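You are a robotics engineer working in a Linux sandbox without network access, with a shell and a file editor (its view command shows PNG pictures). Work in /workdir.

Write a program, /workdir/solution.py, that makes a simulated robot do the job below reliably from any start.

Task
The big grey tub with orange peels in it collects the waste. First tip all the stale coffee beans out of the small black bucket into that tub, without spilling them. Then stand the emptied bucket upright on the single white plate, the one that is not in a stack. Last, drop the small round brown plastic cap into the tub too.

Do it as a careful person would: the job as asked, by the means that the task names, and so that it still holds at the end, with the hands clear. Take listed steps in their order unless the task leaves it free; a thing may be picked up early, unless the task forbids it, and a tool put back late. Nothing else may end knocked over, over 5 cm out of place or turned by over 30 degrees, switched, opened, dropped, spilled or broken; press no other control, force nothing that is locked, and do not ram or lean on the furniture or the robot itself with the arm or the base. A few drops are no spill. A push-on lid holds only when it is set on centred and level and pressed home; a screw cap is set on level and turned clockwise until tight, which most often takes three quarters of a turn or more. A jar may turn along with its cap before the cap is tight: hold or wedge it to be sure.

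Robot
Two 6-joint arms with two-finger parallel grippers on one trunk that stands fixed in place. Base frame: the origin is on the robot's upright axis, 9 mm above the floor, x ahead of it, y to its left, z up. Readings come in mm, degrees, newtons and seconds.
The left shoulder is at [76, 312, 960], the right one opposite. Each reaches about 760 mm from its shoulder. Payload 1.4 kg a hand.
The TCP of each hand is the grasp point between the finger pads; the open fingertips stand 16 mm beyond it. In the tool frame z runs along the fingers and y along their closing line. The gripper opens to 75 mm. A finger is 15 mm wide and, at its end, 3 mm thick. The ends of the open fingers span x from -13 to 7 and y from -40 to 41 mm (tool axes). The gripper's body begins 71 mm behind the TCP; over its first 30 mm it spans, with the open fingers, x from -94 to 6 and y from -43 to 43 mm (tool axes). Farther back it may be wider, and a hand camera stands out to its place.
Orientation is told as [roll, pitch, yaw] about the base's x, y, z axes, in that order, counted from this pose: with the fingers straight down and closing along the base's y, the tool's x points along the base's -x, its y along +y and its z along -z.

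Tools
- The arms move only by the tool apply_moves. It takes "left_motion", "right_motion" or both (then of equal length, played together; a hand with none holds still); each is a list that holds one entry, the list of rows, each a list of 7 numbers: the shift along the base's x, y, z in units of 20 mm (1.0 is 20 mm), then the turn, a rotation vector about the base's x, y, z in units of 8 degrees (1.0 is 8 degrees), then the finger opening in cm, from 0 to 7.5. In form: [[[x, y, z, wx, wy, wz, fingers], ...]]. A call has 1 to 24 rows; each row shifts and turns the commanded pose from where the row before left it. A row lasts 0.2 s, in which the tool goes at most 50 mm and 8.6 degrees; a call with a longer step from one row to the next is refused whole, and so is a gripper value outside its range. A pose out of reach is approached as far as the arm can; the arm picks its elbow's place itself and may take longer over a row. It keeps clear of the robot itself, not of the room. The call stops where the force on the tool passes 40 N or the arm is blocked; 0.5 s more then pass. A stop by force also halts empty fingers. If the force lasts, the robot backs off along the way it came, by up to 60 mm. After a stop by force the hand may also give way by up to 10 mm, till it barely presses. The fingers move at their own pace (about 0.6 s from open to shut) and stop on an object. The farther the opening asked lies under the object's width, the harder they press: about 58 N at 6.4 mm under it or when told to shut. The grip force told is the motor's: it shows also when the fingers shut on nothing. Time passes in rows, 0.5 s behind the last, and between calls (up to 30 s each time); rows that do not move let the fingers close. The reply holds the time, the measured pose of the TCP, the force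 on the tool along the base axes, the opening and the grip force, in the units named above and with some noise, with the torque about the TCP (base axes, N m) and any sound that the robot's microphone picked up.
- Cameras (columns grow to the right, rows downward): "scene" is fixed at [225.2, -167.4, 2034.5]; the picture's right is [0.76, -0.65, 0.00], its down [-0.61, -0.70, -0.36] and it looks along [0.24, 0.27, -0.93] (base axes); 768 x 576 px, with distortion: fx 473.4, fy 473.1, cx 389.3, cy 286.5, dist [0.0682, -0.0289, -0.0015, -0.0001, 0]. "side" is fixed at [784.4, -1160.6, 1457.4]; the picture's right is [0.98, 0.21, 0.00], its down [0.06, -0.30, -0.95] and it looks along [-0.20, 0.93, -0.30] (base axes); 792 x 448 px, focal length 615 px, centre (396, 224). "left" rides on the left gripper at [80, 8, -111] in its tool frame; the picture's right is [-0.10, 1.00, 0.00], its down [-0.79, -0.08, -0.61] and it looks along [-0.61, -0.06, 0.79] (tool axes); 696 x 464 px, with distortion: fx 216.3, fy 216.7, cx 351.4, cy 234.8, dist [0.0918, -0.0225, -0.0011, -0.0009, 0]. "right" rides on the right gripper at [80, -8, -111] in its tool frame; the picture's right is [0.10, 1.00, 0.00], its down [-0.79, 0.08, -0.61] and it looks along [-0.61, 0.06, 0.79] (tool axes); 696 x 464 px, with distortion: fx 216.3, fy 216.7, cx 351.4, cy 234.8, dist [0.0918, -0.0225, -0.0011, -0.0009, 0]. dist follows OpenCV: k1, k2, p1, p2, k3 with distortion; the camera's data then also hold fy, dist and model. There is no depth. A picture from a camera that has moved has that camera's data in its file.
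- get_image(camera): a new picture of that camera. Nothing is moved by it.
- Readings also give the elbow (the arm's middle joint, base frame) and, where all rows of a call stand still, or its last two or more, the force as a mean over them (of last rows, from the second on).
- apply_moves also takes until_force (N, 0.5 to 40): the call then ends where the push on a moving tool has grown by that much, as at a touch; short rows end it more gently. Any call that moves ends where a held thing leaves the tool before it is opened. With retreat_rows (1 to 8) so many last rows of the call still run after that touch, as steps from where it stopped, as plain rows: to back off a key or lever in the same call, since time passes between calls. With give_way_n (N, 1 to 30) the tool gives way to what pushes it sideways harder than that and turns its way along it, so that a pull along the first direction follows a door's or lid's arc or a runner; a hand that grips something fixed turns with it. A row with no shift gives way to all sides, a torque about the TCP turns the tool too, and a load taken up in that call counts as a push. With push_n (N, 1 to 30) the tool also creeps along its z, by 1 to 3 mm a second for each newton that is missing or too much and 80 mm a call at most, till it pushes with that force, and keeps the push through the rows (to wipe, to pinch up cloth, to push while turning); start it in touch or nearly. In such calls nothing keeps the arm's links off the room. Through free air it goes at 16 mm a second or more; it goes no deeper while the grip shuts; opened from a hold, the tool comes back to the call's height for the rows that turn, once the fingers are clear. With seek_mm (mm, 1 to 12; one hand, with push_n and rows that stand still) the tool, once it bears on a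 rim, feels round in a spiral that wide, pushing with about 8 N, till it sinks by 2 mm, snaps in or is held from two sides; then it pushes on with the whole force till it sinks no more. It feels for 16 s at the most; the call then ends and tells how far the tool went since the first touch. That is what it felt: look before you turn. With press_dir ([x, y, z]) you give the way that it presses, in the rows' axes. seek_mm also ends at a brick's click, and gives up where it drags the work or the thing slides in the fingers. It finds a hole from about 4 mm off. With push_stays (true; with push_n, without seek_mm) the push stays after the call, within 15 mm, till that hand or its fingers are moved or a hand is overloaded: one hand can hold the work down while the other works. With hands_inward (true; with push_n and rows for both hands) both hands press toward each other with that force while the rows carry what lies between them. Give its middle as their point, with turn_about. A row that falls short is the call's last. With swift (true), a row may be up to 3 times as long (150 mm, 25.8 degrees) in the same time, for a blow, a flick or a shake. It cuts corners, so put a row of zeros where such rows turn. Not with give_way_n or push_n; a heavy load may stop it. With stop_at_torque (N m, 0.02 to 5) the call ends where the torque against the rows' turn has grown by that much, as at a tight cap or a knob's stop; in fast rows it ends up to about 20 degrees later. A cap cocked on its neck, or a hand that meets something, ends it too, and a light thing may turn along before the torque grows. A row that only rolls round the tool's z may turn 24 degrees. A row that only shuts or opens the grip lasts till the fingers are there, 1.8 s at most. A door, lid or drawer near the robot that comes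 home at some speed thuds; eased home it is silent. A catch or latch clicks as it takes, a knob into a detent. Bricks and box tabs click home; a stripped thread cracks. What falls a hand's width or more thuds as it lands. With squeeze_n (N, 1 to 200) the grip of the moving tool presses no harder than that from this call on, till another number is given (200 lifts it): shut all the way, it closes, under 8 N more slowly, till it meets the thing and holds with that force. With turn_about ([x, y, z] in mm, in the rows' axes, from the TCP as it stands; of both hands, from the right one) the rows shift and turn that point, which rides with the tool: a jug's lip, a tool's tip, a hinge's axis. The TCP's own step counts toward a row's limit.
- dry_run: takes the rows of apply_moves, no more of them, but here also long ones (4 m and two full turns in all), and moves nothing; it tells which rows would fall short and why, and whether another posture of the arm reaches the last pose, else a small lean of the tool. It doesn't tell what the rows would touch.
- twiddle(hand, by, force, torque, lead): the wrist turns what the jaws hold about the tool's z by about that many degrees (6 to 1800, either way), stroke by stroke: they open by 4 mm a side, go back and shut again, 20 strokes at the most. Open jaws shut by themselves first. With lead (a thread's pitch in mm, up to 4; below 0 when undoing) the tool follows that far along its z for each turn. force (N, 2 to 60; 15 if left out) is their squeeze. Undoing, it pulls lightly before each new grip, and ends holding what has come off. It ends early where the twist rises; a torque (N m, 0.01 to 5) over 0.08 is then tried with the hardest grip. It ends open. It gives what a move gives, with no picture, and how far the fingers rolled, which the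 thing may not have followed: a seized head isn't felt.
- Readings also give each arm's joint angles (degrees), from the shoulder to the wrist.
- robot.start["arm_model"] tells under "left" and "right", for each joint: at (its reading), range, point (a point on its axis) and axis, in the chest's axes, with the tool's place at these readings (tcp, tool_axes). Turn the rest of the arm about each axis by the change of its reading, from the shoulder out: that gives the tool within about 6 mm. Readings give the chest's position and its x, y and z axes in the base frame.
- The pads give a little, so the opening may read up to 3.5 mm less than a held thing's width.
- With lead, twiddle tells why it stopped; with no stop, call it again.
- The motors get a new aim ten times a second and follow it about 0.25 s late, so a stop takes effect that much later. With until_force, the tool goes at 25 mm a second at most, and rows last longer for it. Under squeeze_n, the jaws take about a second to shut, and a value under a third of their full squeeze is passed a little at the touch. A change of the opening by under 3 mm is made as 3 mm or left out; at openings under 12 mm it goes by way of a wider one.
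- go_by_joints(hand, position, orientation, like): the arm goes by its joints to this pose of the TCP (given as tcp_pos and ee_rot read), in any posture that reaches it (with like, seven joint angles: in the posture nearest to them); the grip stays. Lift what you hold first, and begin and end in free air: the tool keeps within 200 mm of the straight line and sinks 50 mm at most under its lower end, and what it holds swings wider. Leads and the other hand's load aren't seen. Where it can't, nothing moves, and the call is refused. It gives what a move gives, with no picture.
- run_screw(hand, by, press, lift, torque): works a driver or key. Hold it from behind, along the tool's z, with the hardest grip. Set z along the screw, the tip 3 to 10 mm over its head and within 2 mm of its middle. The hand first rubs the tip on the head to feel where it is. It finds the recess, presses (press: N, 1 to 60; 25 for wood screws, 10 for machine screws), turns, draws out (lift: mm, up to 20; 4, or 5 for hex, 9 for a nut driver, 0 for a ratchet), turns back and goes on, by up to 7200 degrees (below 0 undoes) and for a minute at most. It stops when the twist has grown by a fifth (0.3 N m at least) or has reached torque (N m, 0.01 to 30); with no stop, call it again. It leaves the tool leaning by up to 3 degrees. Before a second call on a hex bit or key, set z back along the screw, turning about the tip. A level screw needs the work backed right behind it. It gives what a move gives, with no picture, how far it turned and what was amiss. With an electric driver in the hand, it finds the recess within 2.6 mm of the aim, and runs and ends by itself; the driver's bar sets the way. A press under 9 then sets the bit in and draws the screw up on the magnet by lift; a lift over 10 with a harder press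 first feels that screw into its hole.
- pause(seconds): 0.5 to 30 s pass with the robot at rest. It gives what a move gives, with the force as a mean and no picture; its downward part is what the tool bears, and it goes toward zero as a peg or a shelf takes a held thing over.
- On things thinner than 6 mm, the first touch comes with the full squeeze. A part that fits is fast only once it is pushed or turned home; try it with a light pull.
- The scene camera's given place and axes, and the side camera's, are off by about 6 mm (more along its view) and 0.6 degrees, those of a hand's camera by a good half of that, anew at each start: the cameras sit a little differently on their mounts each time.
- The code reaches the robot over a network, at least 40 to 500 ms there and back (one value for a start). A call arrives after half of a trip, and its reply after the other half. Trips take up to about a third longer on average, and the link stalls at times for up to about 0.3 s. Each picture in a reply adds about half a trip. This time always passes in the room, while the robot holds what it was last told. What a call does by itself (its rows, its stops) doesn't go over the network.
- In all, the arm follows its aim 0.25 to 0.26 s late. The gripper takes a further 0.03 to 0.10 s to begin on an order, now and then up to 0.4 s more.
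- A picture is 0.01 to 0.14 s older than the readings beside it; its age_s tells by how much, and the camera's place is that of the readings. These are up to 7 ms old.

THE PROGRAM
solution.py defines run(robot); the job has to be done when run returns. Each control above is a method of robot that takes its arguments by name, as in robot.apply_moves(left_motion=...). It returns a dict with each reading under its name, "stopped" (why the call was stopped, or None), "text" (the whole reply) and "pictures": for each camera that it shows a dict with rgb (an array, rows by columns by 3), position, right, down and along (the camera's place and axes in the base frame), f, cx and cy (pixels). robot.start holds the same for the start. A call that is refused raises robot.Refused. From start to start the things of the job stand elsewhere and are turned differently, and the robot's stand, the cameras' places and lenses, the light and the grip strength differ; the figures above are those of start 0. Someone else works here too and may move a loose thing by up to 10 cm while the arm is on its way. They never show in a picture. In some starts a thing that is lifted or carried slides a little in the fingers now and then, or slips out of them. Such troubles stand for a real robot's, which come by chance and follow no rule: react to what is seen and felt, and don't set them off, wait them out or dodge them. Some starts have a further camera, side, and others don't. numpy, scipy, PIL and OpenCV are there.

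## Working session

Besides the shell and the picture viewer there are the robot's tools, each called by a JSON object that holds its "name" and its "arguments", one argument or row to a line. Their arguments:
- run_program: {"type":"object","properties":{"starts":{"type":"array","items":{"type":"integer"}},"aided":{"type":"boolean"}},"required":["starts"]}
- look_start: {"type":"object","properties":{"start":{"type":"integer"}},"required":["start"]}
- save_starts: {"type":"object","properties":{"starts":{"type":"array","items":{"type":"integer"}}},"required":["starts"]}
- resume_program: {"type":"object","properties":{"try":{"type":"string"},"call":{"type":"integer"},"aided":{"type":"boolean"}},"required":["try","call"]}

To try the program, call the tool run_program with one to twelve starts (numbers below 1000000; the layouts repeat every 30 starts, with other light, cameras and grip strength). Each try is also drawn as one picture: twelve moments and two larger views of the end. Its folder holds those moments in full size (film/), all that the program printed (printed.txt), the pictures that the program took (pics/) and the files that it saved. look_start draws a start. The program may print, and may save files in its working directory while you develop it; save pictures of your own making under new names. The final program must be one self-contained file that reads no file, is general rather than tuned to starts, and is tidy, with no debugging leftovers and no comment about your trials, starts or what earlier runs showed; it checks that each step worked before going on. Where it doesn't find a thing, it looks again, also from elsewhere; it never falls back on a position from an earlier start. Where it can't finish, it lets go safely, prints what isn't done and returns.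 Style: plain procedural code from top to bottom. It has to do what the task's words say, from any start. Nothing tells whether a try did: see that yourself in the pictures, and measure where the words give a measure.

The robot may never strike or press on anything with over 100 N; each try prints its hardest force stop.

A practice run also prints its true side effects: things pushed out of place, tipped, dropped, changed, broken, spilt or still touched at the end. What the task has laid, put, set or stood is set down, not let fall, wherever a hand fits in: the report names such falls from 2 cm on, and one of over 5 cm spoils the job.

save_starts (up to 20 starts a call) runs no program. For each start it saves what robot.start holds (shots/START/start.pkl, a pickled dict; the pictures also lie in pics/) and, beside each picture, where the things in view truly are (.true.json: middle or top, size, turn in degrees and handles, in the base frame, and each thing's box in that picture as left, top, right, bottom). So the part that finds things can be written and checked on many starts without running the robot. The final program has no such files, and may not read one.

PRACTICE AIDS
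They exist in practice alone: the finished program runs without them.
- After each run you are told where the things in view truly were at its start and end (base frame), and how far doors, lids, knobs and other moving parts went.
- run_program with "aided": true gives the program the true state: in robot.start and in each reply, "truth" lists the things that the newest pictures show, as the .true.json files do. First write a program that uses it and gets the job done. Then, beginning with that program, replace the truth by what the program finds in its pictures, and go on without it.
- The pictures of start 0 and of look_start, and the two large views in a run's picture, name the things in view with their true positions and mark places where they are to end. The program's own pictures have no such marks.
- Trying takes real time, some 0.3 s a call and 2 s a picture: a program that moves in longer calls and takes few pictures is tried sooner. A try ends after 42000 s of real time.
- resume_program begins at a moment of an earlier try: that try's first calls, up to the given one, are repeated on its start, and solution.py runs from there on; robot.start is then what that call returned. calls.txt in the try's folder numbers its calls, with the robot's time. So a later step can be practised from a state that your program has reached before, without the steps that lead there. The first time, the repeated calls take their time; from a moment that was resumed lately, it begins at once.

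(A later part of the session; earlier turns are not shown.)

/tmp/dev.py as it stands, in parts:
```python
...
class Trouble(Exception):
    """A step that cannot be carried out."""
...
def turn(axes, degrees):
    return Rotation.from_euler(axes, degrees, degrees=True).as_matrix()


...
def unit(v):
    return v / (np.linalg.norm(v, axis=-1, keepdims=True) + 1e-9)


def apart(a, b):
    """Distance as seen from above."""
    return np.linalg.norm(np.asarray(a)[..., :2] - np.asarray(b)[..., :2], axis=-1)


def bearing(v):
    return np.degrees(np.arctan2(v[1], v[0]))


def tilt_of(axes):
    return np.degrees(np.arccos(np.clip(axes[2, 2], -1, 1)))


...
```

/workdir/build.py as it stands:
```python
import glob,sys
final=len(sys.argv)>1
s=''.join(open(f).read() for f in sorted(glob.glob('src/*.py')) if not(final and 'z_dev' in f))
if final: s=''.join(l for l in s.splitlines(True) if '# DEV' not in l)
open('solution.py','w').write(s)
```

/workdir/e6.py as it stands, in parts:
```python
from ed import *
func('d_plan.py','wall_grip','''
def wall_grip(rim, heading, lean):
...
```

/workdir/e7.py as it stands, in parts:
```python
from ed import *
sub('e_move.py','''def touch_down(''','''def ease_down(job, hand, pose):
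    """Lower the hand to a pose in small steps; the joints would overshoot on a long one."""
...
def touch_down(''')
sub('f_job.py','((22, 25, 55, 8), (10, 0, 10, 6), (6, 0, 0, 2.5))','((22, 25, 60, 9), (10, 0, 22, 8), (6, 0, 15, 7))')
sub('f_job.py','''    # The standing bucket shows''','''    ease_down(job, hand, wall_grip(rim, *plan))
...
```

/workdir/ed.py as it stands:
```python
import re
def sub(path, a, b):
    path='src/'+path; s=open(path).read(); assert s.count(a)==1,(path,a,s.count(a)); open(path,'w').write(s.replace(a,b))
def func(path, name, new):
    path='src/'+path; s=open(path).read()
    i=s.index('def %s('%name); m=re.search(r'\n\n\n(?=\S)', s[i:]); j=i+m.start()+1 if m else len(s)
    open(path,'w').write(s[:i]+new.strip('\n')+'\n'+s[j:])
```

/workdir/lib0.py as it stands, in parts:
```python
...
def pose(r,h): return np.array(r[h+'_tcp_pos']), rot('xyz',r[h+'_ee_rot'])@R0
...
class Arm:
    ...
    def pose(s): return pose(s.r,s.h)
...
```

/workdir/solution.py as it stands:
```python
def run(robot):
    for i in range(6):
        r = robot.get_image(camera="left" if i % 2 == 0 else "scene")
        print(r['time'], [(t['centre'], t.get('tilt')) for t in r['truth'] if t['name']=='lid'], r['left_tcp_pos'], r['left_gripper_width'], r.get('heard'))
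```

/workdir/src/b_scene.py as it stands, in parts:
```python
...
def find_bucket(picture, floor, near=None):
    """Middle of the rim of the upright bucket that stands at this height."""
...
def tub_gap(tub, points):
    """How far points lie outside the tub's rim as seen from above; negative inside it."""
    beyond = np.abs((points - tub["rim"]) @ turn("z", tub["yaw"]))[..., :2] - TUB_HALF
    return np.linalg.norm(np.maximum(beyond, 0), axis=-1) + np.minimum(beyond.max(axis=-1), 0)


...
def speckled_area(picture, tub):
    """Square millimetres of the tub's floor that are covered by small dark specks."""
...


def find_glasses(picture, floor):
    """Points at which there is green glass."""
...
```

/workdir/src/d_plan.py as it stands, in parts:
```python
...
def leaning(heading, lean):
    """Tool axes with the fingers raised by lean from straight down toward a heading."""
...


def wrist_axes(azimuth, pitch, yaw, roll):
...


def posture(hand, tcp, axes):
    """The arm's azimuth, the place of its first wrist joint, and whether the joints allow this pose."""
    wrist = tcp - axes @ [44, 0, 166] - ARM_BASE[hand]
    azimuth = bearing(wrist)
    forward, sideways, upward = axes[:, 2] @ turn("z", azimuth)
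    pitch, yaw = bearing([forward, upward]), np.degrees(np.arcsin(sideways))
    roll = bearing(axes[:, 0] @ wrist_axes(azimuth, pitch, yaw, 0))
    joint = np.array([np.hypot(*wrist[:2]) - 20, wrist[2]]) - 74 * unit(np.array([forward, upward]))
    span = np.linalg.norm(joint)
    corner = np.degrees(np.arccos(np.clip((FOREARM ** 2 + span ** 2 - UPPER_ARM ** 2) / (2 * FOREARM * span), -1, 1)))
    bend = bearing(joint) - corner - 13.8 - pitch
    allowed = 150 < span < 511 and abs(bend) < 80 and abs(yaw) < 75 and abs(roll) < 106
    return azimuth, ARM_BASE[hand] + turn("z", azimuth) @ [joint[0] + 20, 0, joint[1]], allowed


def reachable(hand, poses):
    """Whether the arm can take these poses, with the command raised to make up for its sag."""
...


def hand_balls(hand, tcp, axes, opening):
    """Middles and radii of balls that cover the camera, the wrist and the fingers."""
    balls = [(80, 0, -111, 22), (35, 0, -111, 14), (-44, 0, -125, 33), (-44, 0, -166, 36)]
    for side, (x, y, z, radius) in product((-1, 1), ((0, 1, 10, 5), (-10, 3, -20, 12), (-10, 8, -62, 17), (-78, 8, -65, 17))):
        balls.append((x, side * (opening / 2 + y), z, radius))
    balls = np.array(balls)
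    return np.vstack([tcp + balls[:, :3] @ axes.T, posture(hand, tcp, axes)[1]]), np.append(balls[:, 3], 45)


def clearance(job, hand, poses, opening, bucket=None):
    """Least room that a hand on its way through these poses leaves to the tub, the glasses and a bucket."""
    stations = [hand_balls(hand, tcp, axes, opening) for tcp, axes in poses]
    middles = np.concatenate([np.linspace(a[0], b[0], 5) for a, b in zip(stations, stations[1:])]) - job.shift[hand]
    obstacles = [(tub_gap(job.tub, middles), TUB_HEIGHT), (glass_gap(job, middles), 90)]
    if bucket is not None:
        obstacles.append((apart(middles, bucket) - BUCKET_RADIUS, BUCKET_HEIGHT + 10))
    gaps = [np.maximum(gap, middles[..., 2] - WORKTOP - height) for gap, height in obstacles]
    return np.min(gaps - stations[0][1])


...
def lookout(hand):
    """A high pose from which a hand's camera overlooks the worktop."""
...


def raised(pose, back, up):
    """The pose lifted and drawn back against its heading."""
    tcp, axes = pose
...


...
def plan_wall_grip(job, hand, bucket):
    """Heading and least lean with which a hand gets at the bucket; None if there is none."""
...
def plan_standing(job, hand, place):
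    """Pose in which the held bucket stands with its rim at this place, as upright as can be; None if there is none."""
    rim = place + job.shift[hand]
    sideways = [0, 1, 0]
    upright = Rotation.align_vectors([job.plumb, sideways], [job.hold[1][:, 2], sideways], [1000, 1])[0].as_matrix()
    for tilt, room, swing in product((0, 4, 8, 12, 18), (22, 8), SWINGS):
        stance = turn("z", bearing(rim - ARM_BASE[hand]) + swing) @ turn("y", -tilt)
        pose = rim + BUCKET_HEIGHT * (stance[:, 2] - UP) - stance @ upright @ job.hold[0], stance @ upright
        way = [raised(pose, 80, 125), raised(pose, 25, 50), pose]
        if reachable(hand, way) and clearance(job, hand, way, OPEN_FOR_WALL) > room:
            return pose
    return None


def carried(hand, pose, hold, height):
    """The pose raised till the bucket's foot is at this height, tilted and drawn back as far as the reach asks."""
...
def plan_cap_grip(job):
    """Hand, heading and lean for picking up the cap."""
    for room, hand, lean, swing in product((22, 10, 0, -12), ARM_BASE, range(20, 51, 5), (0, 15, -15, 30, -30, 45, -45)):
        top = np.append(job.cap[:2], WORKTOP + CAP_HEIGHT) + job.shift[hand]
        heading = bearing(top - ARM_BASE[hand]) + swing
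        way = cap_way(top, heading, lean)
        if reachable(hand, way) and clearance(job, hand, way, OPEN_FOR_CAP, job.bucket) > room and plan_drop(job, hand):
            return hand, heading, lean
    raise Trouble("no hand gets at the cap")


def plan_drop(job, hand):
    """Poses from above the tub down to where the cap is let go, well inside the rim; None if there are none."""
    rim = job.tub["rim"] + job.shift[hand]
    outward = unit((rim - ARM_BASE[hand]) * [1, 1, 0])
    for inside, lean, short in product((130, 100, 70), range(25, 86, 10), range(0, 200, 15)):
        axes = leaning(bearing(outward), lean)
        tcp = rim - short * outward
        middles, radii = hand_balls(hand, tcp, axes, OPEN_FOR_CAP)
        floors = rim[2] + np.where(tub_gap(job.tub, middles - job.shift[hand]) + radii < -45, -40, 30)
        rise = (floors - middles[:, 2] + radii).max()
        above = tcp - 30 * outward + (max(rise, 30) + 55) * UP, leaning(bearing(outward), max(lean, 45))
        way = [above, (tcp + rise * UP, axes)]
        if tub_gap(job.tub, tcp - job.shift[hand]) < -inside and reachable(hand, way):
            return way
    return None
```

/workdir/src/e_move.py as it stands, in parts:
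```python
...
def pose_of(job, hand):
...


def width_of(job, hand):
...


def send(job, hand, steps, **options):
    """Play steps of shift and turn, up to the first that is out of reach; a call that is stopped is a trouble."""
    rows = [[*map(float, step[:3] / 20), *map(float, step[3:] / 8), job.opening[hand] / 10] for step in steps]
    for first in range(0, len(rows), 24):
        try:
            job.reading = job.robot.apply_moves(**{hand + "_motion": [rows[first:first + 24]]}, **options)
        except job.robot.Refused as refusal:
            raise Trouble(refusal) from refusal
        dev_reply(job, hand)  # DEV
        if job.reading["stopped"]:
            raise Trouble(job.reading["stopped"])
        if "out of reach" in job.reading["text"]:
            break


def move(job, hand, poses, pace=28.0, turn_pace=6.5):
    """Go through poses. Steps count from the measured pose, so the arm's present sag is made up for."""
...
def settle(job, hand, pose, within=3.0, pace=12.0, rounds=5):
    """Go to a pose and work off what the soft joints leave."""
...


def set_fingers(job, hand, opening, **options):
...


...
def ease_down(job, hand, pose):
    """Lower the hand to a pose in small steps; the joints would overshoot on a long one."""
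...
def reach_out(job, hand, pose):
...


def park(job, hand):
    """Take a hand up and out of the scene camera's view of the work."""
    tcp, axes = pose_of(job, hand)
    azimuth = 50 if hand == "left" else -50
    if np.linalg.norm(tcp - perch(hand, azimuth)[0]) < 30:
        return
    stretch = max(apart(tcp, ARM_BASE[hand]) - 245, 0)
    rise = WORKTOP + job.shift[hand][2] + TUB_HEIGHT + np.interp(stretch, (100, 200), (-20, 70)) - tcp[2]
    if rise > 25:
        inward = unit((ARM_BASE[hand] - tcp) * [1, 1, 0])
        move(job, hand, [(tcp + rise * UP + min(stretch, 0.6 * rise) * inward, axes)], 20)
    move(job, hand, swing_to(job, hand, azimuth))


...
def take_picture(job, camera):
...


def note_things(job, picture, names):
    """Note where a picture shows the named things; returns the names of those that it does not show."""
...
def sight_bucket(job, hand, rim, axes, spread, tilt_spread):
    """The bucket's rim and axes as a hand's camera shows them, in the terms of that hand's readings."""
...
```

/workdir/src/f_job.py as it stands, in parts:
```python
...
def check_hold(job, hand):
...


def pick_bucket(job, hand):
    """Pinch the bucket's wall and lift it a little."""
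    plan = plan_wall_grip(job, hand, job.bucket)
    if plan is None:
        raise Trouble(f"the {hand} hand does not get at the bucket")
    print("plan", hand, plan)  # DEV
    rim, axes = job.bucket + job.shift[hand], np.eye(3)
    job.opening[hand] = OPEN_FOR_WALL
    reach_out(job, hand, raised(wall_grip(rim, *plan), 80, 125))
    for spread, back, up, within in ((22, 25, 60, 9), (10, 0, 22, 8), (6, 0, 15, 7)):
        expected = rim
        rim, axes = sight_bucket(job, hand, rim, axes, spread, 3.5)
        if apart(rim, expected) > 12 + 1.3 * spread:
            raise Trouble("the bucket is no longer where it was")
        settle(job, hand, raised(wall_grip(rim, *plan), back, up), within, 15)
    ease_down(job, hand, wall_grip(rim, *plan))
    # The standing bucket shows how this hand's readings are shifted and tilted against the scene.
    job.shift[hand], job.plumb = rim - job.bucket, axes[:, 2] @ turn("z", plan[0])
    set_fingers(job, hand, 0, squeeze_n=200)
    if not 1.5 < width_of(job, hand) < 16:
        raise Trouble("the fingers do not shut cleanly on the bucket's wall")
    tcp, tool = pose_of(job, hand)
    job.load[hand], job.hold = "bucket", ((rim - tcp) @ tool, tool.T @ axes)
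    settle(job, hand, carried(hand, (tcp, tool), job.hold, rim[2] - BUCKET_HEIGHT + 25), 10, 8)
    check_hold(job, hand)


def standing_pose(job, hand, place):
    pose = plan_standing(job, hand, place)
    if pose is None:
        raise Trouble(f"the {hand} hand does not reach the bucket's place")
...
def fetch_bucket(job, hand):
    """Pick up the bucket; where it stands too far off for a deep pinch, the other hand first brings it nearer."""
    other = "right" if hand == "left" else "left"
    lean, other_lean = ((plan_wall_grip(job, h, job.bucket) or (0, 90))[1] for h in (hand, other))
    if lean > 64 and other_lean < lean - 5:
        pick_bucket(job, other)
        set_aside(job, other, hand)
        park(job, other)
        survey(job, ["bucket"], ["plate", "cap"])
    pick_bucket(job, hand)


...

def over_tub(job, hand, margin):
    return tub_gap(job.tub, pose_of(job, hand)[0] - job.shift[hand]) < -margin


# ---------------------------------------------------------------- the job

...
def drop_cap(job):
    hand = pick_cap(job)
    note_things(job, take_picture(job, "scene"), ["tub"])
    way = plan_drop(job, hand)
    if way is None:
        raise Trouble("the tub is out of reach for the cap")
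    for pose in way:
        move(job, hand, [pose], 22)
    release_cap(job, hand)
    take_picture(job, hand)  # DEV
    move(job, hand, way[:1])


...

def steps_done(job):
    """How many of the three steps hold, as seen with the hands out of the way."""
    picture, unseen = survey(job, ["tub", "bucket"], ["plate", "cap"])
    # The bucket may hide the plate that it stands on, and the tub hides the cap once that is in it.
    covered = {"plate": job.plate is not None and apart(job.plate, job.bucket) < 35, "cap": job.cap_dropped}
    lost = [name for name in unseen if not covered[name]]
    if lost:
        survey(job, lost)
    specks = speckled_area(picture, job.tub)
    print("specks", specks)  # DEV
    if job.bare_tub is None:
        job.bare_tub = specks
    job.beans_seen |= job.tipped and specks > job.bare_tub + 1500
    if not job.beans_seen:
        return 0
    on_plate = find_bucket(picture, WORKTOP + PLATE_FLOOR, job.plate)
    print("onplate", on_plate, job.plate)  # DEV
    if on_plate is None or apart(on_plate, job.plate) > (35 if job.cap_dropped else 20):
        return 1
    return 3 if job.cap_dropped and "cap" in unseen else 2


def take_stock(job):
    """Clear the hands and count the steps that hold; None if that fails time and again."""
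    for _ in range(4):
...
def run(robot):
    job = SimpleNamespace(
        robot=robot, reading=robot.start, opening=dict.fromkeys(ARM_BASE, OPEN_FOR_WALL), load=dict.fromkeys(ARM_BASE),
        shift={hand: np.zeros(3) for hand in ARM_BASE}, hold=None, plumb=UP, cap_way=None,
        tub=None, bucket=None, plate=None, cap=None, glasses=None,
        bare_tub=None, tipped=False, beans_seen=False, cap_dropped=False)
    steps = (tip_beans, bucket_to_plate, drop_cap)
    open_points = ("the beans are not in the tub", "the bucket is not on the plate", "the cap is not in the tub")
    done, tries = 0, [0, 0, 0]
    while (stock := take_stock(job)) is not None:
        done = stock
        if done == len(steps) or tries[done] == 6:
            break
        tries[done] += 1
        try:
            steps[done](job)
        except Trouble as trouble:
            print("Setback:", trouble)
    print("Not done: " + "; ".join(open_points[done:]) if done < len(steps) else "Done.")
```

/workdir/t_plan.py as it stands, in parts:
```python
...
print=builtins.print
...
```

```bash
cd /workdir && cat t_plan.py; python3 - <<'EOF'
from ed import *
sub('d_plan.py','''leaves to the tub, the glasses and a bucket."""''','''leaves to the tub's wall, the glasses and a bucket."""''')
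sub('d_plan.py','[(tub_gap(job.tub, middles), TUB_HEIGHT), (glass','[(np.abs(tub_gap(job.tub, middles) + 20) - 20, TUB_HEIGHT), (glass')
func('d_plan.py','plan_drop','''
def plan_drop(job, hand):
    """Poses from above the tub to where the cap is let go, deep inside since it bounces; None if there are none."""
    rim = job.tub["rim"] + job.shift[hand]
    outward = unit((rim - ARM_BASE[hand]) * [1, 1, 0])
    for inside, height, short in product((110, 70), range(-100, 160, 20), range(0, 200, 20)):
        tcp = rim - short * outward + height * UP
        if tub_gap(job.tub, tcp - job.shift[hand]) > -inside:
            continue
        for lean in range(15, 86, 7):
            way = [(tcp + max(85 - height, 55) * UP, leaning(bearing(outward), max(lean + 12, 40))),
                   (tcp, leaning(bearing(outward), lean))]
            if reachable(hand, way) and clearance(job, hand, way, OPEN_FOR_CAP) > 22:
                return way
    return None
''')
EOF
cat > t_drop.py <<'EOF'
import pickle,json,glob,time,sys
LOG=[]
for f in 'a_head b_scene c_hand d_plan'.split(): exec(open(f'src/{f}.py').read())
np.set_printoptions(precision=0,suppress=True)
for s in range(30):
    T={t['name']:t for f in glob.glob(f'shots/{s}/pics/*.true.json') for t in json.load(open(f))['things']}
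    t=T['bussing tub']
    job=SimpleNamespace(tub=dict(rim=np.array([*t['centre'][:2],1040.]),yaw=t['yaw']),shift={h:np.zeros(3) for h in ARM_BASE},glasses=np.zeros((0,3)))
    o=[]
    for h in ARM_BASE:
        t0=time.time();w=plan_drop(job,h)
        o+=[w and (w[1][0]-job.tub['rim'],180-round(tilt_of(w[1][1]))),'%.1f'%(time.time()-t0)]
    print(s,job.tub['rim'][:2],*o)
EOF
python3 t_drop.py | sed 's/array//g'
```

```text
import json,glob,time,builtins,sys
from solution import *
print=builtins.print
sh=np.array(eval(sys.argv[1])) if len(sys.argv)>1 else np.array([8,0,15.])
for s in range(30):
    T={t['name']:t for f in glob.glob(f'shots/{s}/pics/*.true.json') for t in json.load(open(f))['things']}
    d=pickle.load(open(f'shots/{s}/start.pkl','rb'))
    P=lambda n,h:np.array([*T[n]['centre'][:2],880.+h])
    job=SimpleNamespace(shift={h:sh for h in ARM_BASE},tub=dict(rim=P('bussing tub',160),yaw=T['bussing tub']['yaw']),bucket=P('table bin',118),plate=P('breakfast plate',22),cap=P('lid',13),glasses=find_glasses(d['pictures']['scene'],880.))
    t=time.time()
    def grip(h,pl):
        rim=job.bucket+job.shift[h];g=wall_grip(rim,*pl);job.hold=((rim-g[0])@g[1],g[1].T);return g
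    pl=plan_wall_grip(job,'left',job.bucket);pr=plan_wall_grip(job,'right',job.bucket);pre=''
    job.plumb=UP
    if (pl or (0,90))[1]>64 and (pr or (0,90))[1]<(pl or (0,90))[1]-5:
        grip('right',pr);fp=free_place(job,'right','left');pre='%s pre R%d %s'%(pl and pl[1],pr[1],(fp-job.bucket)[:2].round());job.bucket=fp;pl=plan_wall_grip(job,'left',fp)
    g=grip('left',pl);hold=job.hold
    c=[carried('left',g,hold,h) for h in (920,1005,1095)]
    tp=plan_tipping(job);b=[int((p[0]+p[1]@hold[0]-job.tub['rim']-sh)[0]) for p in tp];gap=max(tub_gap(job.tub,bucket_points(p,hold)).max() for p in tp);ok=reachable('left',c)
    fp=free_place(job,'left','right');pr2=plan_wall_grip(job,'right',fp);mv=(fp-job.bucket)[:2].round();job.bucket=fp
    grip('right',pr2);ps=plan_standing(job,'right',P('breakfast plate',124));job.bucket=P('breakfast plate',124)
    cp=plan_cap_grip(job);dr=plan_drop(job,cp[0])
    print(s,pre,'L',int(pl[0]),pl[1],'->R',pr2 and pr2[1],mv,'plate',ps and int(tilt_of(ps[1]@job.hold[1])),'tip',b,int(gap),ok,[int(apart(x[0],g[0])) for x in c],'cap',cp[0],int(cp[1]),cp[2],(dr[1][0]-job.tub['rim']-sh).round(),'%.1f'%(time.time()-t))
0 [620. 341.] (([   0.,    0., -100.]), 50) 0.0 None 0.2
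1 [572. 358.] (([   0.,    0., -100.]), 43) 0.0 None 0.2
2 [692. 204.] (([  0.,   0., -60.]), 64) 0.0 (([-125., -100.,  100.]), 78) 0.3
3 [631. 360.] (([   0.,    0., -100.]), 50) 0.0 None 0.2
4 [641. 238.] (([   0.,    0., -100.]), 50) 0.0 (([-103.,  -95.,  100.]), 78) 0.2
5 [594. 390.] (([ 0.,  0., 20.]), 43) 0.1 None 0.2
6 [638. 321.] (([   0.,    0., -100.]), 50) 0.0 None 0.2
7 [563. 247.] (([   0.,    0., -100.]), 36) 0.0 (([-54., -59., 100.]), 78) 0.1
8 [679. 252.] (([   0.,    0., -100.]), 57) 0.0 None 0.2
9 [663. 236.] (([   0.,    0., -100.]), 57) 0.0 None 0.2
10 [524. 274.] (([   0.,    0., -100.]), 29) 0.0 (([-50., -62., 100.]), 78) 0.1
11 [611. 300.] (([   0.,    0., -100.]), 43) 0.0 (([-108., -118.,  100.]), 78) 0.3
12 [617. 271.] (([   0.,    0., -100.]), 50) 0.0 (([ -98., -100.,  100.]), 78) 0.3
13 [644. 324.] (([   0.,    0., -100.]), 50) 0.0 None 0.3
14 [555. 283.] (([-40.,   1., -20.]), 22) 0.1 (([-65., -76., 120.]), 85) 0.1
15 [659. 306.] (([   0.,    0., -100.]), 57) 0.0 None 0.3
16 [549. 238.] (([   0.,    0., -100.]), 36) 0.0 (([ 0.,  0., 20.]), 85) 0.1
17 [666. 335.] (([   0.,    0., -100.]), 57) 0.0 None 0.2
18 [644. 237.] (([   0.,    0., -100.]), 50) 0.0 (([-103.,  -95.,  100.]), 78) 0.3
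19 [638. 248.] (([   0.,    0., -100.]), 50) 0.0 (([-87., -83., 120.]), 85) 0.2
20 [661. 227.] (([   0.,    0., -100.]), 57) 0.0 (([-105.,  -92.,  100.]), 78) 0.2
21 [611. 339.] (([   0.,    0., -100.]), 43) 0.0 None 0.2
22 [754. 254.] (([0., 0., 0.]), 78) 0.1 None 0.2
23 [608. 445.] (([   0.,    0., -100.]), 50) 0.0 None 0.2
24 [622. 345.] (([   0.,    0., -100.]), 50) 0.0 None 0.2
25 [584. 342.] (([   0.,    0., -100.]), 43) 0.0 (([-101., -124.,  120.]), 85) 0.3
26 [662. 249.] (([   0.,    0., -100.]), 57) 0.0 (([-118., -108.,  100.]), 78) 0.3
27 [582. 256.] (([   0.,    0., -100.]), 43) 0.0 (([-68., -73., 100.]), 78) 0.3
28 [626. 344.] (([   0.,    0., -100.]), 50) 0.0 None 0.2
29 [752. 393.] (([0., 0., 0.]), 78) 0.1 None 0.2
```

```bash
cd /workdir && python3 - <<'EOF'
from ed import *
func('d_plan.py','posture','''
def posture(hand, tcp, axes):
    """The arm's azimuth, the places of its first wrist joint and its elbow, and whether the joints allow this pose."""
    wrist = tcp - axes @ [44, 0, 166] - ARM_BASE[hand]
    azimuth = bearing(wrist)
    forward, sideways, upward = axes[:, 2] @ turn("z", azimuth)
    pitch, yaw = bearing([forward, upward]), np.degrees(np.arcsin(sideways))
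    roll = bearing(axes[:, 0] @ wrist_axes(azimuth, pitch, yaw, 0))
    joint = np.array([np.hypot(*wrist[:2]) - 20, wrist[2]]) - 74 * unit(np.array([forward, upward]))
    span = np.linalg.norm(joint)
    corner = np.degrees(np.arccos(np.clip((FOREARM ** 2 + span ** 2 - UPPER_ARM ** 2) / (2 * FOREARM * span), -1, 1)))
    slope = bearing(joint) - corner
    allowed = 150 < span < 511 and abs(slope - 13.8 - pitch) < 80 and abs(yaw) < 75 and abs(roll) < 106
    forearm = [joint[0] + 20, 0, joint[1]] - np.outer([0, FOREARM], turn("y", -slope)[:, 0])
    return azimuth, ARM_BASE[hand] + forearm @ turn("z", azimuth).T, allowed
''')
func('d_plan.py','hand_balls','''
def hand_balls(hand, tcp, axes, opening):
    """Middles and radii of balls that cover the camera, the wrist, the fingers and the end of the forearm."""
    balls = [(80, 0, -111, 22), (35, 0, -111, 14), (-44, 0, -125, 33), (-44, 0, -166, 36)]
    for x, y, z, radius in ((0, 1, 10, 5), (-10, 3, -20, 12), (-10, 8, -62, 17), (-78, 8, -65, 17)):
        balls += [(x, side * (opening / 2 + y), z, radius) for side in (-1, 1)]
    balls = np.array(balls)
    return np.vstack([tcp + balls[:, :3] @ axes.T, posture(hand, tcp, axes)[1][0]]), np.append(balls[:, 3], 45)
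''')
func('d_plan.py','plan_drop','''
def plan_drop(job, hand):
    """Poses from above the tub to where the cap is let go, deep inside since it bounces; None if there are none."""
    rim = job.tub["rim"] + job.shift[hand]
    outward = unit((rim - ARM_BASE[hand]) * [1, 1, 0])
    for inside, height, short in product((110, 70), range(-85, 160, 15), sorted(range(-60, 200, 20), key=abs)):
        tcp = rim - short * outward + height * UP
        if tub_gap(job.tub, tcp - job.shift[hand]) > -inside:
            continue
        for lean in range(15, 86, 7):
            way = [(tcp + max(85 - height, 55) * UP, leaning(bearing(outward), max(lean + 12, 40))),
                   (tcp, leaning(bearing(outward), lean))]
            forearm = np.linspace(*posture(hand, *way[1])[1], 10) - job.shift[hand]
            above_rim = np.maximum(tub_gap(job.tub, forearm), forearm[:, 2] - job.tub["rim"][2]).min() > 65
            if above_rim and reachable(hand, way) and clearance(job, hand, way, OPEN_FOR_CAP) > 22:
                return way
    return None
''')
# tilted bucket, plumb per hand
func('d_plan.py','wall_grip','''
def wall_grip(rim, heading, lean, stance=np.eye(3)):
    """Pose that pinches the collar's right side, short of the ledge inside it and with the palm off the rim."""
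    sin, cos = np.sin(np.radians(lean)), np.cos(np.radians(lean))
    tip_depth = min(27.0, 71 * cos - 7)
    offset = [0.5 * tip_depth * sin / cos - 13, -65, 6 * sin + 16 * cos - tip_depth]
    return rim + stance @ turn("z", heading) @ offset, stance @ leaning(heading, lean)
''')
sub('d_plan.py','''    upright = Rotation.align_vectors([job.plumb, sideways], [job.hold[1][:, 2], sideways], [1000, 1])[0].as_matrix()
''','''    upright = Rotation.align_vectors([job.plumb[hand], sideways], [job.hold[1][:, 2], sideways],
                                     [1000, 1])[0].as_matrix()
''')
func('f_job.py','pick_bucket','''
def pick_bucket(job, hand):
    """Pinch the bucket's wall and lift it a little."""
    plan = plan_wall_grip(job, hand, job.bucket)
    if plan is None:
        raise Trouble(f"the {hand} hand does not get at the bucket")
    print("plan", hand, plan)  # DEV
    rim, axes = job.bucket + job.shift[hand], np.eye(3)
    job.opening[hand] = OPEN_FOR_WALL
    reach_out(job, hand, raised(wall_grip(rim, *plan), 80, 125))
    for spread, back, up, within in ((22, 25, 60, 9), (10, 0, 22, 8), (6, 0, 15, 7)):
        expected = rim
        rim, axes = sight_bucket(job, hand, rim, axes, spread, 3.5)
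        if apart(rim, expected) > 12 + 1.3 * spread:
            raise Trouble("the bucket is no longer where it was")
        # A slight tilt is an error of this hand's readings; a greater one means that the bucket is propped up.
        propped = tilt_of(axes) > 9
        grip = wall_grip(rim, *plan, axes if propped else np.eye(3))
        settle(job, hand, raised(grip, back, up), within, 15)
    ease_down(job, hand, grip)
    if not propped:
        job.shift[hand], job.plumb[hand] = rim - job.bucket, axes[:, 2] @ turn("z", plan[0])
    set_fingers(job, hand, 0, squeeze_n=200)
    if not 1.5 < width_of(job, hand) < 18:
        raise Trouble("the fingers do not shut cleanly on the bucket's wall")
    tcp, tool = pose_of(job, hand)
    job.load[hand], job.hold = "bucket", ((rim - tcp) @ tool, tool.T @ axes)
    settle(job, hand, carried(hand, (tcp, tool), job.hold, rim[2] - BUCKET_HEIGHT + 25), 10, 8)
    check_hold(job, hand)
''')
sub('f_job.py','hold=None, plumb=UP, cap_way=None,','plumb=dict.fromkeys(ARM_BASE, UP), hold=None, cap_way=None,')
func('e_move.py','survey','''
def look_again(job, missing):
    """Look for things once more from above, then with the other cameras."""
    for camera in ("scene", "side", "right", "left"):
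        if missing and camera in job.robot.start["pictures"]:
            if camera in ARM_BASE:
                reach_out(job, camera, lookout(camera))
            missing = note_things(job, take_picture(job, camera), missing)
            if camera in ARM_BASE:
                park(job, camera)
    if missing:
        raise Trouble(f"the {missing[0]} is not to be seen")


def survey(job):
    """Find all things afresh; returns the picture from above and the names of those that it does not show."""
    picture = take_picture(job, "scene")
    job.glasses = find_glasses(picture, WORKTOP)
    unseen = note_things(job, picture, ["tub", "bucket", "plate", "cap"])
    look_again(job, [name for name in unseen if name in ("tub", "bucket") or getattr(job, name) is None])
    return picture, unseen
''')
sub('f_job.py','''survey(job, ["bucket"], ["plate", "cap"])''','survey(job)')
func('f_job.py','steps_done','''
def steps_done(job):
    """How many of the three steps hold, as seen with the hands out of the way."""
    picture, unseen = survey(job)
    specks = speckled_area(picture, job.tub)
    print("specks", specks)  # DEV
    if job.bare_tub is None:
        job.bare_tub = specks
    job.beans_seen |= job.tipped and specks > job.bare_tub + 1500
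    if not job.beans_seen:
        return 0
    # The bucket may hide the plate that it stands on.
    if "plate" in unseen and apart(job.plate, job.bucket) > 35:
        look_again(job, ["plate"])
    on_plate = find_bucket(picture, WORKTOP + PLATE_FLOOR, job.plate)
    print("onplate", on_plate, job.plate)  # DEV
    if on_plate is None or apart(on_plate, job.plate) > (35 if job.cap_dropped else 18):
        return 1
    if "cap" in unseen and job.cap_dropped:
        return 3
    if "cap" in unseen:
        look_again(job, ["cap"])
    return 2
''')
# over_tub moves to the moving section
s=open('src/f_job.py').read()
o='''def over_tub(job, hand, margin):
    return tub_gap(job.tub, pose_of(job, hand)[0] - job.shift[hand]) < -margin


'''
assert o in s; open('src/f_job.py','w').write(s.replace(o,''))
sub('e_move.py','def send(job','''def over_tub(job, hand, margin):
    return job.tub is not None and tub_gap(job.tub, pose_of(job, hand)[0] - job.shift[hand]) < -margin


def send(job''')
sub('e_move.py','''        inward = unit((ARM_BASE[hand] - tcp) * [1, 1, 0])
        move(job, hand, [(tcp + rise * UP + min(stretch, 0.6 * rise) * inward, axes)], 20)''','''        back = min(stretch, (0.2 if over_tub(job, hand, 0) else 0.6) * rise)
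        move(job, hand, [(tcp + rise * UP + back * unit((ARM_BASE[hand] - tcp) * [1, 1, 0]), axes)], 20)''')
sub('f_job.py','''    for pose in way:
        move(job, hand, [pose], 22)
    release_cap''','''    move(job, hand, way[:1], 22)
    move(job, hand, way[1:], 14)
    release_cap''')
EOF
python3 t_drop.py | sed 's/array//g' | cut -c1-100; grep -h "^fit [0-9]* bucket" runs/01[56]*/log.txt | awk '$2<=3' | sed 's/.*tilt \[//; s/\].*//' | awk '{print sqrt($1*$1+$2*$2)}' | sort -n | tail -5
```

```text
0 [620. 341.] (([  0.,   0., -85.]), 50) 0.0 None 1.0
1 [572. 358.] (([  0.,   0., -85.]), 43) 0.0 None 0.9
2 [692. 204.] (([  0.,   0., -70.]), 64) 0.0 (([-125., -100.,  110.]), 78) 0.9
3 [631. 360.] (([  0.,   0., -85.]), 50) 0.0 None 1.0
4 [641. 238.] (([  0.,   0., -85.]), 50) 0.0 (([-103.,  -95.,  110.]), 78) 0.8
5 [594. 390.] (([ 39.,   7., -85.]), 50) 0.0 None 0.9
6 [638. 321.] (([  0.,   0., -85.]), 50) 0.0 None 0.9
7 [563. 247.] (([  0.,   0., -85.]), 36) 0.0 (([-54., -59., 125.]), 85) 0.3
8 [679. 252.] (([  0.,   0., -85.]), 57) 0.0 None 1.0
9 [663. 236.] (([  0.,   0., -85.]), 57) 0.0 None 0.9
10 [524. 274.] (([  0.,   0., -85.]), 29) 0.0 (([-50., -62., 125.]), 85) 0.4
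11 [611. 300.] (([  0.,   0., -85.]), 43) 0.0 (([-122., -133.,   95.]), 71) 1.0
12 [617. 271.] (([  0.,   0., -85.]), 50) 0.0 (([-112., -115.,  110.]), 78) 1.0
13 [644. 324.] (([  0.,   0., -85.]), 50) 0.0 None 0.9
14 [555. 283.] (([ 40.,  -1., -85.]), 43) 0.0 (([-65., -76., 125.]), 85) 0.4
15 [659. 306.] (([  0.,   0., -85.]), 57) 0.0 None 0.9
16 [549. 238.] (([  0.,   0., -85.]), 36) 0.0 (([0., 0., 5.]), 85) 0.2
17 [666. 335.] (([  0.,   0., -85.]), 57) 0.0 None 0.9
18 [644. 237.] (([  0.,   0., -85.]), 50) 0.0 (([-118., -108.,   95.]), 71) 0.9
19 [638. 248.] (([  0.,   0., -85.]), 50) 0.0 None 0.9
20 [661. 227.] (([  0.,   0., -85.]), 57) 0.0 (([-105.,  -92.,  125.]), 85) 0.9
21 [611. 339.] (([  0.,   0., -85.]), 43) 0.0 None 0.9
22 [754. 254.] (([  0.,   0., -10.]), 78) 0.2 None 1.0
23 [608. 445.] (([  0.,   0., -85.]), 50) 0.0 None 0.9
24 [622. 345.] (([  0.,   0., -85.]), 50) 0.0 None 0.9
25 [584. 342.] (([  0.,   0., -85.]), 43) 0.0 (([-101., -124.,  125.]), 85) 1.0
26 [662. 249.] (([  0.,   0., -85.]), 57) 0.0 (([-118., -108.,  110.]), 78) 0.9
27 [582. 256.] (([  0.,   0., -85.]), 43) 0.0 (([ -96., -102.,   95.]), 71) 0.9
28 [626. 344.] (([  0.,   0., -85.]), 50) 0.0 None 0.9
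29 [752. 393.] (([  0.,   0., -10.]), 78) 0.2 None 0.9
6.5
6.57647
6.66033
6.71193
6.8
```

```bash
cd /workdir && python3 - <<'EOF'
from ed import *
sub('f_job.py','''    if not propped:
        job.shift[hand], job.plumb[hand] = rim - job.bucket, axes[:, 2] @ turn("z", plan[0])
''','''    # The standing bucket shows how this hand's readings are shifted and tilted against the scene.
    job.shift[hand] = rim - job.bucket
    if not propped:
        job.plumb[hand] = axes[:, 2] @ turn("z", plan[0])
''')
EOF
python3 build.py; python3 -m pyflakes solution.py 2>&1 | head; awk 'length>120' solution.py | grep -v "# DEV" | head
```

```text
python3.13: No module named pyflakes
        maps = np.stack([cv2.GaussianBlur(cv2.dilate(cv2.GaussianBlur(e, (0, 0), 0.5 + blur / 4), np.ones((size, size))),
    for room, hand, lean, swing in product((22, 10, 0, -12), ARM_BASE, range(20, 51, 5), (0, 15, -15, 30, -30, 45, -45)):
        if k not in job.robot.start and 'allow' not in k and 'mean' not in k and 'tcp' not in k and '_' not in k and 'chest' not in k and k != 'time': print('  !!', r['time'], k, r[k])
    if any(w in r['text'] for w in ('sound', 'heard', 'microphone')): print('  snd', r['time'], [l for l in r['text'].splitlines() if any(w in l for w in ('sound', 'heard', 'microphone'))])
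    print('  mv', r['time'], hand, q, 'err', q - pose[0], Rotation.from_matrix(Q @ pose[1].T).as_rotvec(degrees=True), 'F', r[hand + '_wrist_force'], 'w', width_of(job, hand), np.round(r[hand + '_joint angles']).astype(int)[[0, 1, 3, 4, 5, 6]])
    print('fit', COUNT[0], name, hand, found, 'moved', found - top, 'tilt', np.degrees(found_axes[:2, 2]), 'match %.2f' % match)
    pickle.dump(dict(picture=picture, name=name, hand=hand, top=top, axes=axes, spread=spread, tilt=tilt, found=found, found_axes=found_axes, match=match, pose=pose_of(job, hand), width=width_of(job, hand)), open('fit%02d.pkl' % COUNT[0], 'wb'))
    print('hold', hand, hold[0], 'up', (hold[1][:, 2] * 100).round(), 'depth %.1f' % ((hold[0] - [6, 0, 16]) @ hold[1][:, 2]), 'w', width_of(job, hand))
```

{"name": "run_program", "arguments": {
  "starts": [32,52,38,40,44,55,27,59],
  "aided": true
}}

```text
start 32: the program ran to its end; ended at 293 s after 135 calls; force stops 0; side effects: none; picture: runs/018_start32/film.png
truly, at the start (base frame, mm): table bin middle [620.0, -84.0, 935.0], turned -86.0 degrees; bussing tub middle [692.0, 204.0, 956.0], turned 176.0 degrees; breakfast plate middle [474.0, -354.0, 888.0], turned 172.0 degrees; lid middle [490.0, -71.0, 885.0], turned 86.0 degrees; squeezed orange peel middle [598.0, 221.0, 895.0], turned -104.0 degrees; clean bench third drawer middle [551.0, -71.0, 744.0], slid to 0.0 (shut 0.0, open 350.0); clean bench second drawer middle [593.0, 477.0, 744.0], slid to 0.0 (shut 0.0, open 350.0); water-spotted glass middle [680.0, -346.0, 921.0], turned 86.0 degrees; juice glass middle [687.0, -256.0, 921.0], turned 86.0 degrees; clean bench fourth drawer middle [509.0, -619.0, 744.0], slid to 0.0 (shut 0.0, open 350.0); squeezed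 orange peel middle [690.0, 184.0, 895.0], turned -144.0 degrees; glass polisher switch middle [636.0, -589.0, 935.0], turned to -11.0 degrees (shut -11.0, open 11.0)
truly, at the end (base frame, mm): table bin middle [474.0, -349.0, 944.0], turned -88.0 degrees; bussing tub middle [692.0, 204.0, 956.0], turned 176.0 degrees; breakfast plate middle [474.0, -354.0, 888.0], turned 172.0 degrees; lid middle [729.0, 215.0, 908.0], turned 163.0 degrees
truly, parts that move: clean bench third drawer slides from 0 (shut) to 350 (open) mm: 0 at the start, 0 to 0 on the way, 0 at the end; clean bench second drawer slides from 0 (shut) to 350 (open) mm: 0 at the start, 0 to 0 on the way, 0 at the end; clean bench fourth drawer slides from 0 (shut) to 350 (open) mm: 0 at the start, 0 to 0 on the way, 0 at the end; glass polisher switch turns from -11 (shut) to 11 (open) degrees: -11 at the start, -11 to -11 on the way, -11 at the end; polisher brush turns from 0 (shut) to 360 (open) degrees: 0 at the start, 0 to 0 on the way, 0 at the end
Done.

start 52: the program ran to its end; ended at 241 s after 138 calls; force stops 0; side effects: none; picture: runs/018_start52/film.png
truly, at the start (base frame, mm): table bin middle [665.0, -13.0, 944.0], turned 173.0 degrees; bussing tub middle [754.0, 254.0, 965.0], turned 173.0 degrees; breakfast plate middle [556.0, -211.0, 896.0], turned 64.0 degrees; lid middle [542.0, -13.0, 894.0], turned 83.0 degrees; clean bench third drawer middle [644.0, -109.0, 752.0], slid to 0.0 (shut 0.0, open 350.0); squeezed orange peel middle [661.0, 275.0, 903.0], turned -107.0 degrees; water-spotted glass middle [763.0, -389.0, 929.0], turned 83.0 degrees; juice glass middle [773.0, -299.0, 929.0], turned 83.0 degrees; clean bench fourth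 drawer middle [581.0, -656.0, 752.0], slid to 0.0 (shut 0.0, open 350.0); clean bench second drawer middle [708.0, 437.0, 752.0], slid to 0.0 (shut 0.0, open 350.0)
truly, at the end (base frame, mm): table bin middle [558.0, -216.0, 952.0], turned 151.0 degrees; bussing tub middle [754.0, 254.0, 965.0], turned 173.0 degrees; breakfast plate middle [556.0, -211.0, 896.0], turned 64.0 degrees; lid middle [792.0, 253.0, 907.0], turned 142.0 degrees
truly, parts that move: clean bench third drawer slides from 0 (shut) to 350 (open) mm: 0 at the start, 0 to 0 on the way, 0 at the end; clean bench fourth drawer slides from 0 (shut) to 350 (open) mm: 0 at the start, 0 to 0 on the way, 0 at the end; clean bench second drawer slides from 0 (shut) to 350 (open) mm: 0 at the start, 0 to 0 on the way, 0 at the end; glass polisher switch turns from -11 (shut) to 11 (open) degrees: -11 at the start, -11 to -11 on the way, -11 at the end
Done.

start 38: the program ran to its end; ended at 229 s after 106 calls; force stops 0; side effects: none; picture: runs/018_start38/film.png
truly, at the start (base frame, mm): table bin middle [616.0, -82.0, 932.0], turned 100.0 degrees; bussing tub middle [679.0, 252.0, 953.0], turned 177.0 degrees; breakfast plate middle [576.0, -358.0, 885.0], turned 81.0 degrees; lid middle [490.0, -103.0, 882.0], turned 89.0 degrees; squeezed orange peel middle [585.0, 268.0, 892.0], turned -103.0 degrees; squeezed orange peel middle [678.0, 232.0, 892.0], turned -143.0 degrees; clean bench third drawer middle [603.0, -69.0, 741.0], slid to 0.0 (shut 0.0, open 350.0); clean bench second drawer middle [613.0, 480.0, 741.0], slid to 0.0 (shut 0.0, open 350.0); water-spotted glass middle [749.0, -336.0, 918.0], turned 89.0 degrees; juice glass middle [750.0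, -246.0, 918.0], turned 89.0 degrees
truly, at the end (base frame, mm): table bin middle [575.0, -355.0, 941.0], turned 61.0 degrees; bussing tub middle [679.0, 252.0, 953.0], turned 177.0 degrees; breakfast plate middle [576.0, -358.0, 885.0], turned 81.0 degrees; lid middle [697.0, 264.0, 908.0], turned 133.0 degrees
truly, parts that move: clean bench third drawer slides from 0 (shut) to 350 (open) mm: 0 at the start, 0 to 0 on the way, 0 at the end; clean bench second drawer slides from 0 (shut) to 350 (open) mm: 0 at the start, 0 to 0 on the way, 0 at the end; eighth double wall unit light button slides from 0 (shut) to 2 (open) mm: -0 at the start, -0 to -0 on the way, -0 at the end; glass polisher switch turns from -11 (shut) to 11 (open) degrees: -11 at the start, -11 to -11 on the way, -11 at the end; polisher brush turns from 0 (shut) to 360 (open) degrees: 0 at the start, 0 to 0 on the way, 0 at the end
Done.

start 40: the program ran to its end; ended at 219 s after 107 calls; force stops 0; side effects: none; picture: runs/018_start40/film.png
truly, at the start (base frame, mm): table bin middle [589.0, -2.0, 941.0], turned 91.0 degrees; bussing tub middle [524.0, 274.0, 962.0], turned -177.0 degrees; breakfast plate middle [458.0, -309.0, 894.0], turned 19.0 degrees; lid middle [439.0, -6.0, 891.0], turned 91.0 degrees; squeezed orange peel middle [429.0, 280.0, 901.0], turned -97.0 degrees; clean bench third drawer middle [553.0, -59.0, 750.0], slid to 0.0 (shut 0.0, open 350.0); squeezed orange peel middle [525.0, 254.0, 901.0], turned -137.0 degrees; water-spotted glass middle [709.0, -319.0, 927.0], turned 91.0 degrees; juice glass middle [707.0, -229.0, 927.0], turned 91.0 degrees; clean bench second drawer middle [540.0, 491.0, 750.0], slid to 0.0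 (shut 0.0, open 350.0); clean bench fourth drawer middle [566.0, -609.0, 750.0], slid to 0.0 (shut 0.0, open 350.0); squeezed orange peel middle [619.0, 289.0, 901.0], turned -177.0 degrees
truly, at the end (base frame, mm): table bin middle [459.0, -310.0, 950.0], turned 51.0 degrees; bussing tub middle [524.0, 274.0, 962.0], turned -177.0 degrees; breakfast plate middle [458.0, -309.0, 894.0], turned 19.0 degrees; lid middle [537.0, 277.0, 920.0], turned 102.0 degrees; squeezed orange peel middle [429.0, 280.0, 901.0], turned -97.0 degrees
truly, parts that move: clean bench third drawer slides from 0 (shut) to 350 (open) mm: 0 at the start, 0 to 0 on the way, 0 at the end; clean bench second drawer slides from 0 (shut) to 350 (open) mm: 0 at the start, 0 to 0 on the way, 0 at the end; clean bench fourth drawer slides from 0 (shut) to 350 (open) mm: 0 at the start, 0 to 0 on the way, 0 at the end; polisher brush turns from 0 (shut) to 360 (open) degrees: 0 at the start, 0 to 0 on the way, 0 at the end; glass polisher switch turns from -11 (shut) to 11 (open) degrees: -11 at the start, -11 to -11 on the way, -11 at the end
Done.

start 44: the program ran to its end; ended at 291 s after 165 calls; force stops 0; side effects: none; picture: runs/018_start44/film.png
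truly, at the start (base frame, mm): table bin middle [528.0, -44.0, 947.0], turned 90.0 degrees; bussing tub middle [555.0, 283.0, 968.0], turned -86.0 degrees; breakfast plate middle [472.0, -255.0, 899.0], turned -105.0 degrees; lid middle [378.0, -43.0, 897.0], turned 90.0 degrees; clean bench third drawer middle [523.0, -39.0, 755.0], slid to 0.0 (shut 0.0, open 350.0); squeezed orange peel middle [538.0, 377.0, 906.0], turned -86.0 degrees; juice glass middle [671.0, -214.0, 932.0], turned 90.0 degrees; water-spotted glass middle [671.0, -304.0, 932.0], turned 90.0 degrees; squeezed orange peel middle [575.0, 284.0, 906.0], turned -46.0 degrees; clean bench second drawer middle [528.0, 511.0, 755.0], slid to 0.0 (shut 0.0, open 350.0); clean bench fourth drawer middle [518.0, -589.0, 755.0], slid to 0.0 (shut 0.0, open 350.0); squeezed orange peel middle [551.0, 187.0, 906.0], turned -6.0 degrees
truly, at the end (base frame, mm): table bin middle [475.0, -243.0, 955.0], turned 69.0 degrees; bussing tub middle [555.0, 283.0, 968.0], turned -86.0 degrees; breakfast plate middle [472.0, -255.0, 899.0], turned -104.0 degrees; lid middle [647.0, 294.0, 905.0], turned 104.0 degrees; squeezed orange peel middle [538.0, 377.0, 906.0], turned -86.0 degrees
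truly, parts that move: clean bench third drawer slides from 0 (shut) to 350 (open) mm: 0 at the start, 0 to 0 on the way, 0 at the end; clean bench second drawer slides from 0 (shut) to 350 (open) mm: 0 at the start, 0 to 0 on the way, 0 at the end; clean bench fourth drawer slides from 0 (shut) to 350 (open) mm: 0 at the start, 0 to 0 on the way, 0 at the end; glass polisher switch turns from -11 (shut) to 11 (open) degrees: -11 at the start, -11 to -11 on the way, -11 at the end; polisher brush turns from 0 (shut) to 360 (open) degrees: 0 at the start, 0 to 0 on the way, 0 at the end
Setback: stopped in row 6 (right hand): the held thing left the tool; the commanded pose is now the measured one
Done.

start 55: the program ran to its end; ended at 245 s after 120 calls; force stops 0; side effects: none; picture: runs/018_start55/film.png
truly, at the start (base frame, mm): table bin middle [663.0, 12.0, 947.0], turned -86.0 degrees; bussing tub middle [584.0, 342.0, 968.0], turned -170.0 degrees; breakfast plate middle [498.0, -260.0, 899.0], turned 61.0 degrees; lid middle [505.0, 22.0, 897.0], turned 91.0 degrees; squeezed orange peel middle [489.0, 335.0, 906.0], turned -90.0 degrees; clean bench fourth drawer middle [595.0, -522.0, 755.0], slid to 0.0 (shut 0.0, open 350.0); squeezed orange peel middle [588.0, 323.0, 906.0], turned -130.0 degrees; water-spotted glass middle [740.0, -233.0, 932.0], turned 91.0 degrees
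truly, at the end (base frame, mm): table bin middle [505.0, -252.0, 955.0], turned -123.0 degrees; bussing tub middle [584.0, 342.0, 968.0], turned -170.0 degrees; breakfast plate middle [498.0, -260.0, 899.0], turned 61.0 degrees; lid middle [573.0, 349.0, 916.0], turned 144.0 degrees; squeezed orange peel middle [489.0, 335.0, 906.0], turned -90.0 degrees
truly, parts that move: clean bench fourth drawer slides from 0 (shut) to 350 (open) mm: 0 at the start, 0 to 0 on the way, 0 at the end; clean bench third drawer slides from 0 (shut) to 350 (open) mm: 0 at the start, 0 to 0 on the way, 0 at the end; glass polisher switch turns from -11 (shut) to 11 (open) degrees: -11 at the start, -11 to -11 on the way, -11 at the end; polisher brush turns from 0 (shut) to 360 (open) degrees: 0 at the start, 0 to 0 on the way, 0 at the end; clean bench second drawer slides from 0 (shut) to 350 (open) mm: 0 at the start, 0 to 0 on the way, 0 at the end
Setback: the left hand does not see the bucket where it should be
Done.

start 27: the program ran to its end; ended at 198 s after 110 calls; force stops 0; side effects: none; picture: runs/018_start27/film.png
truly, at the start (base frame, mm): table bin middle [529.0, -106.0, 932.0], turned -97.0 degrees; bussing tub middle [582.0, 256.0, 953.0], turned 0.0 degrees; breakfast plate middle [465.0, -394.0, 884.0], turned 18.0 degrees; lid middle [411.0, -101.0, 882.0], turned 85.0 degrees; clean bench third drawer middle [529.0, -59.0, 740.0], slid to 0.0 (shut 0.0, open 350.0); squeezed orange peel middle [487.0, 245.0, 891.0], turned 0.0 degrees; juice glass middle [661.0, -246.0, 917.0], turned 85.0 degrees; water-spotted glass middle [653.0, -336.0, 917.0], turned 85.0 degrees; squeezed orange peel middle [582.0, 276.0, 891.0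], turned 40.0 degrees; clean bench fourth drawer middle [476.0, -606.0, 740.0], slid to 0.0 (shut 0.0, open 350.0)
truly, at the end (base frame, mm): table bin middle [465.0, -390.0, 940.0], turned -143.0 degrees; bussing tub middle [582.0, 256.0, 953.0], turned 0.0 degrees; breakfast plate middle [465.0, -394.0, 884.0], turned 18.0 degrees; lid middle [581.0, 230.0, 903.0], turned 131.0 degrees; squeezed orange peel middle [487.0, 245.0, 891.0], turned 0.0 degrees; glass polisher switch middle [604.0, -578.0, 932.0], turned to -11.0 degrees (shut -11.0, open 11.0)
truly, parts that move: clean bench third drawer slides from 0 (shut) to 350 (open) mm: 0 at the start, 0 to 0 on the way, 0 at the end; clean bench fourth drawer slides from 0 (shut) to 350 (open) mm: 0 at the start, 0 to 0 on the way, 0 at the end; glass polisher switch turns from -11 (shut) to 11 (open) degrees: -11 at the start, -11 to -11 on the way, -11 at the end; polisher brush turns from 0 (shut) to 360 (open) degrees: 0 at the start, 0 to 0 on the way, 0 at the end; clean bench second drawer slides from 0 (shut) to 350 (open) mm: 0 at the start, 0 to 0 on the way, 0 at the end
Done.

start 59: the program ran to its end; ended at 205 s after 112 calls; force stops 0; side effects: none; picture: runs/018_start59/film.png
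truly, at the start (base frame, mm): table bin middle [694.0, 87.0, 947.0], turned 86.0 degrees; bussing tub middle [752.0, 393.0, 968.0], turned 177.0 degrees; breakfast plate middle [599.0, -235.0, 900.0], turned 42.0 degrees; lid middle [506.0, 96.0, 897.0], turned 83.0 degrees; clean bench fourth drawer middle [608.0, -464.0, 756.0], slid to 0.0 (shut 0.0, open 350.0); squeezed orange peel middle [657.0, 408.0, 907.0], turned -103.0 degrees; glass polisher switch middle [737.0, -439.0, 948.0], turned to -11.0 degrees (shut -11.0, open 11.0); water-spotted glass middle [790.0, -198.0, 933.0], turned 83.0 degrees; clean bench third drawer middle [672.0, 82.0, 756.0], slid to 0.0 (shut 0.0, open 350.0); juice glass middle [801.0, -108.0, 933.0], turned 83.0 degrees; squeezed orange peel middle [750.0, 373.0, 907.0], turned -143.0 degrees
truly, at the end (base frame, mm): table bin middle [591.0, -229.0, 956.0], turned 24.0 degrees; bussing tub middle [752.0, 393.0, 968.0], turned 177.0 degrees; breakfast plate middle [599.0, -235.0, 900.0], turned 42.0 degrees; lid middle [805.0, 424.0, 909.0], turned 163.0 degrees
truly, parts that move: clean bench fourth drawer slides from 0 (shut) to 350 (open) mm: 0 at the start, 0 to 0 on the way, 0 at the end; glass polisher switch turns from -11 (shut) to 11 (open) degrees: -11 at the start, -11 to -11 on the way, -11 at the end; clean bench third drawer slides from 0 (shut) to 350 (open) mm: 0 at the start, 0 to 0 on the way, 0 at the end; polisher brush turns from 0 (shut) to 360 (open) degrees: 0 at the start, 0 to 0 on the way, 0 at the end; clean bench second drawer slides from 0 (shut) to 350 (open) mm: 0 at the start, 0 to 0 on the way, 0 at the end
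Done.
```

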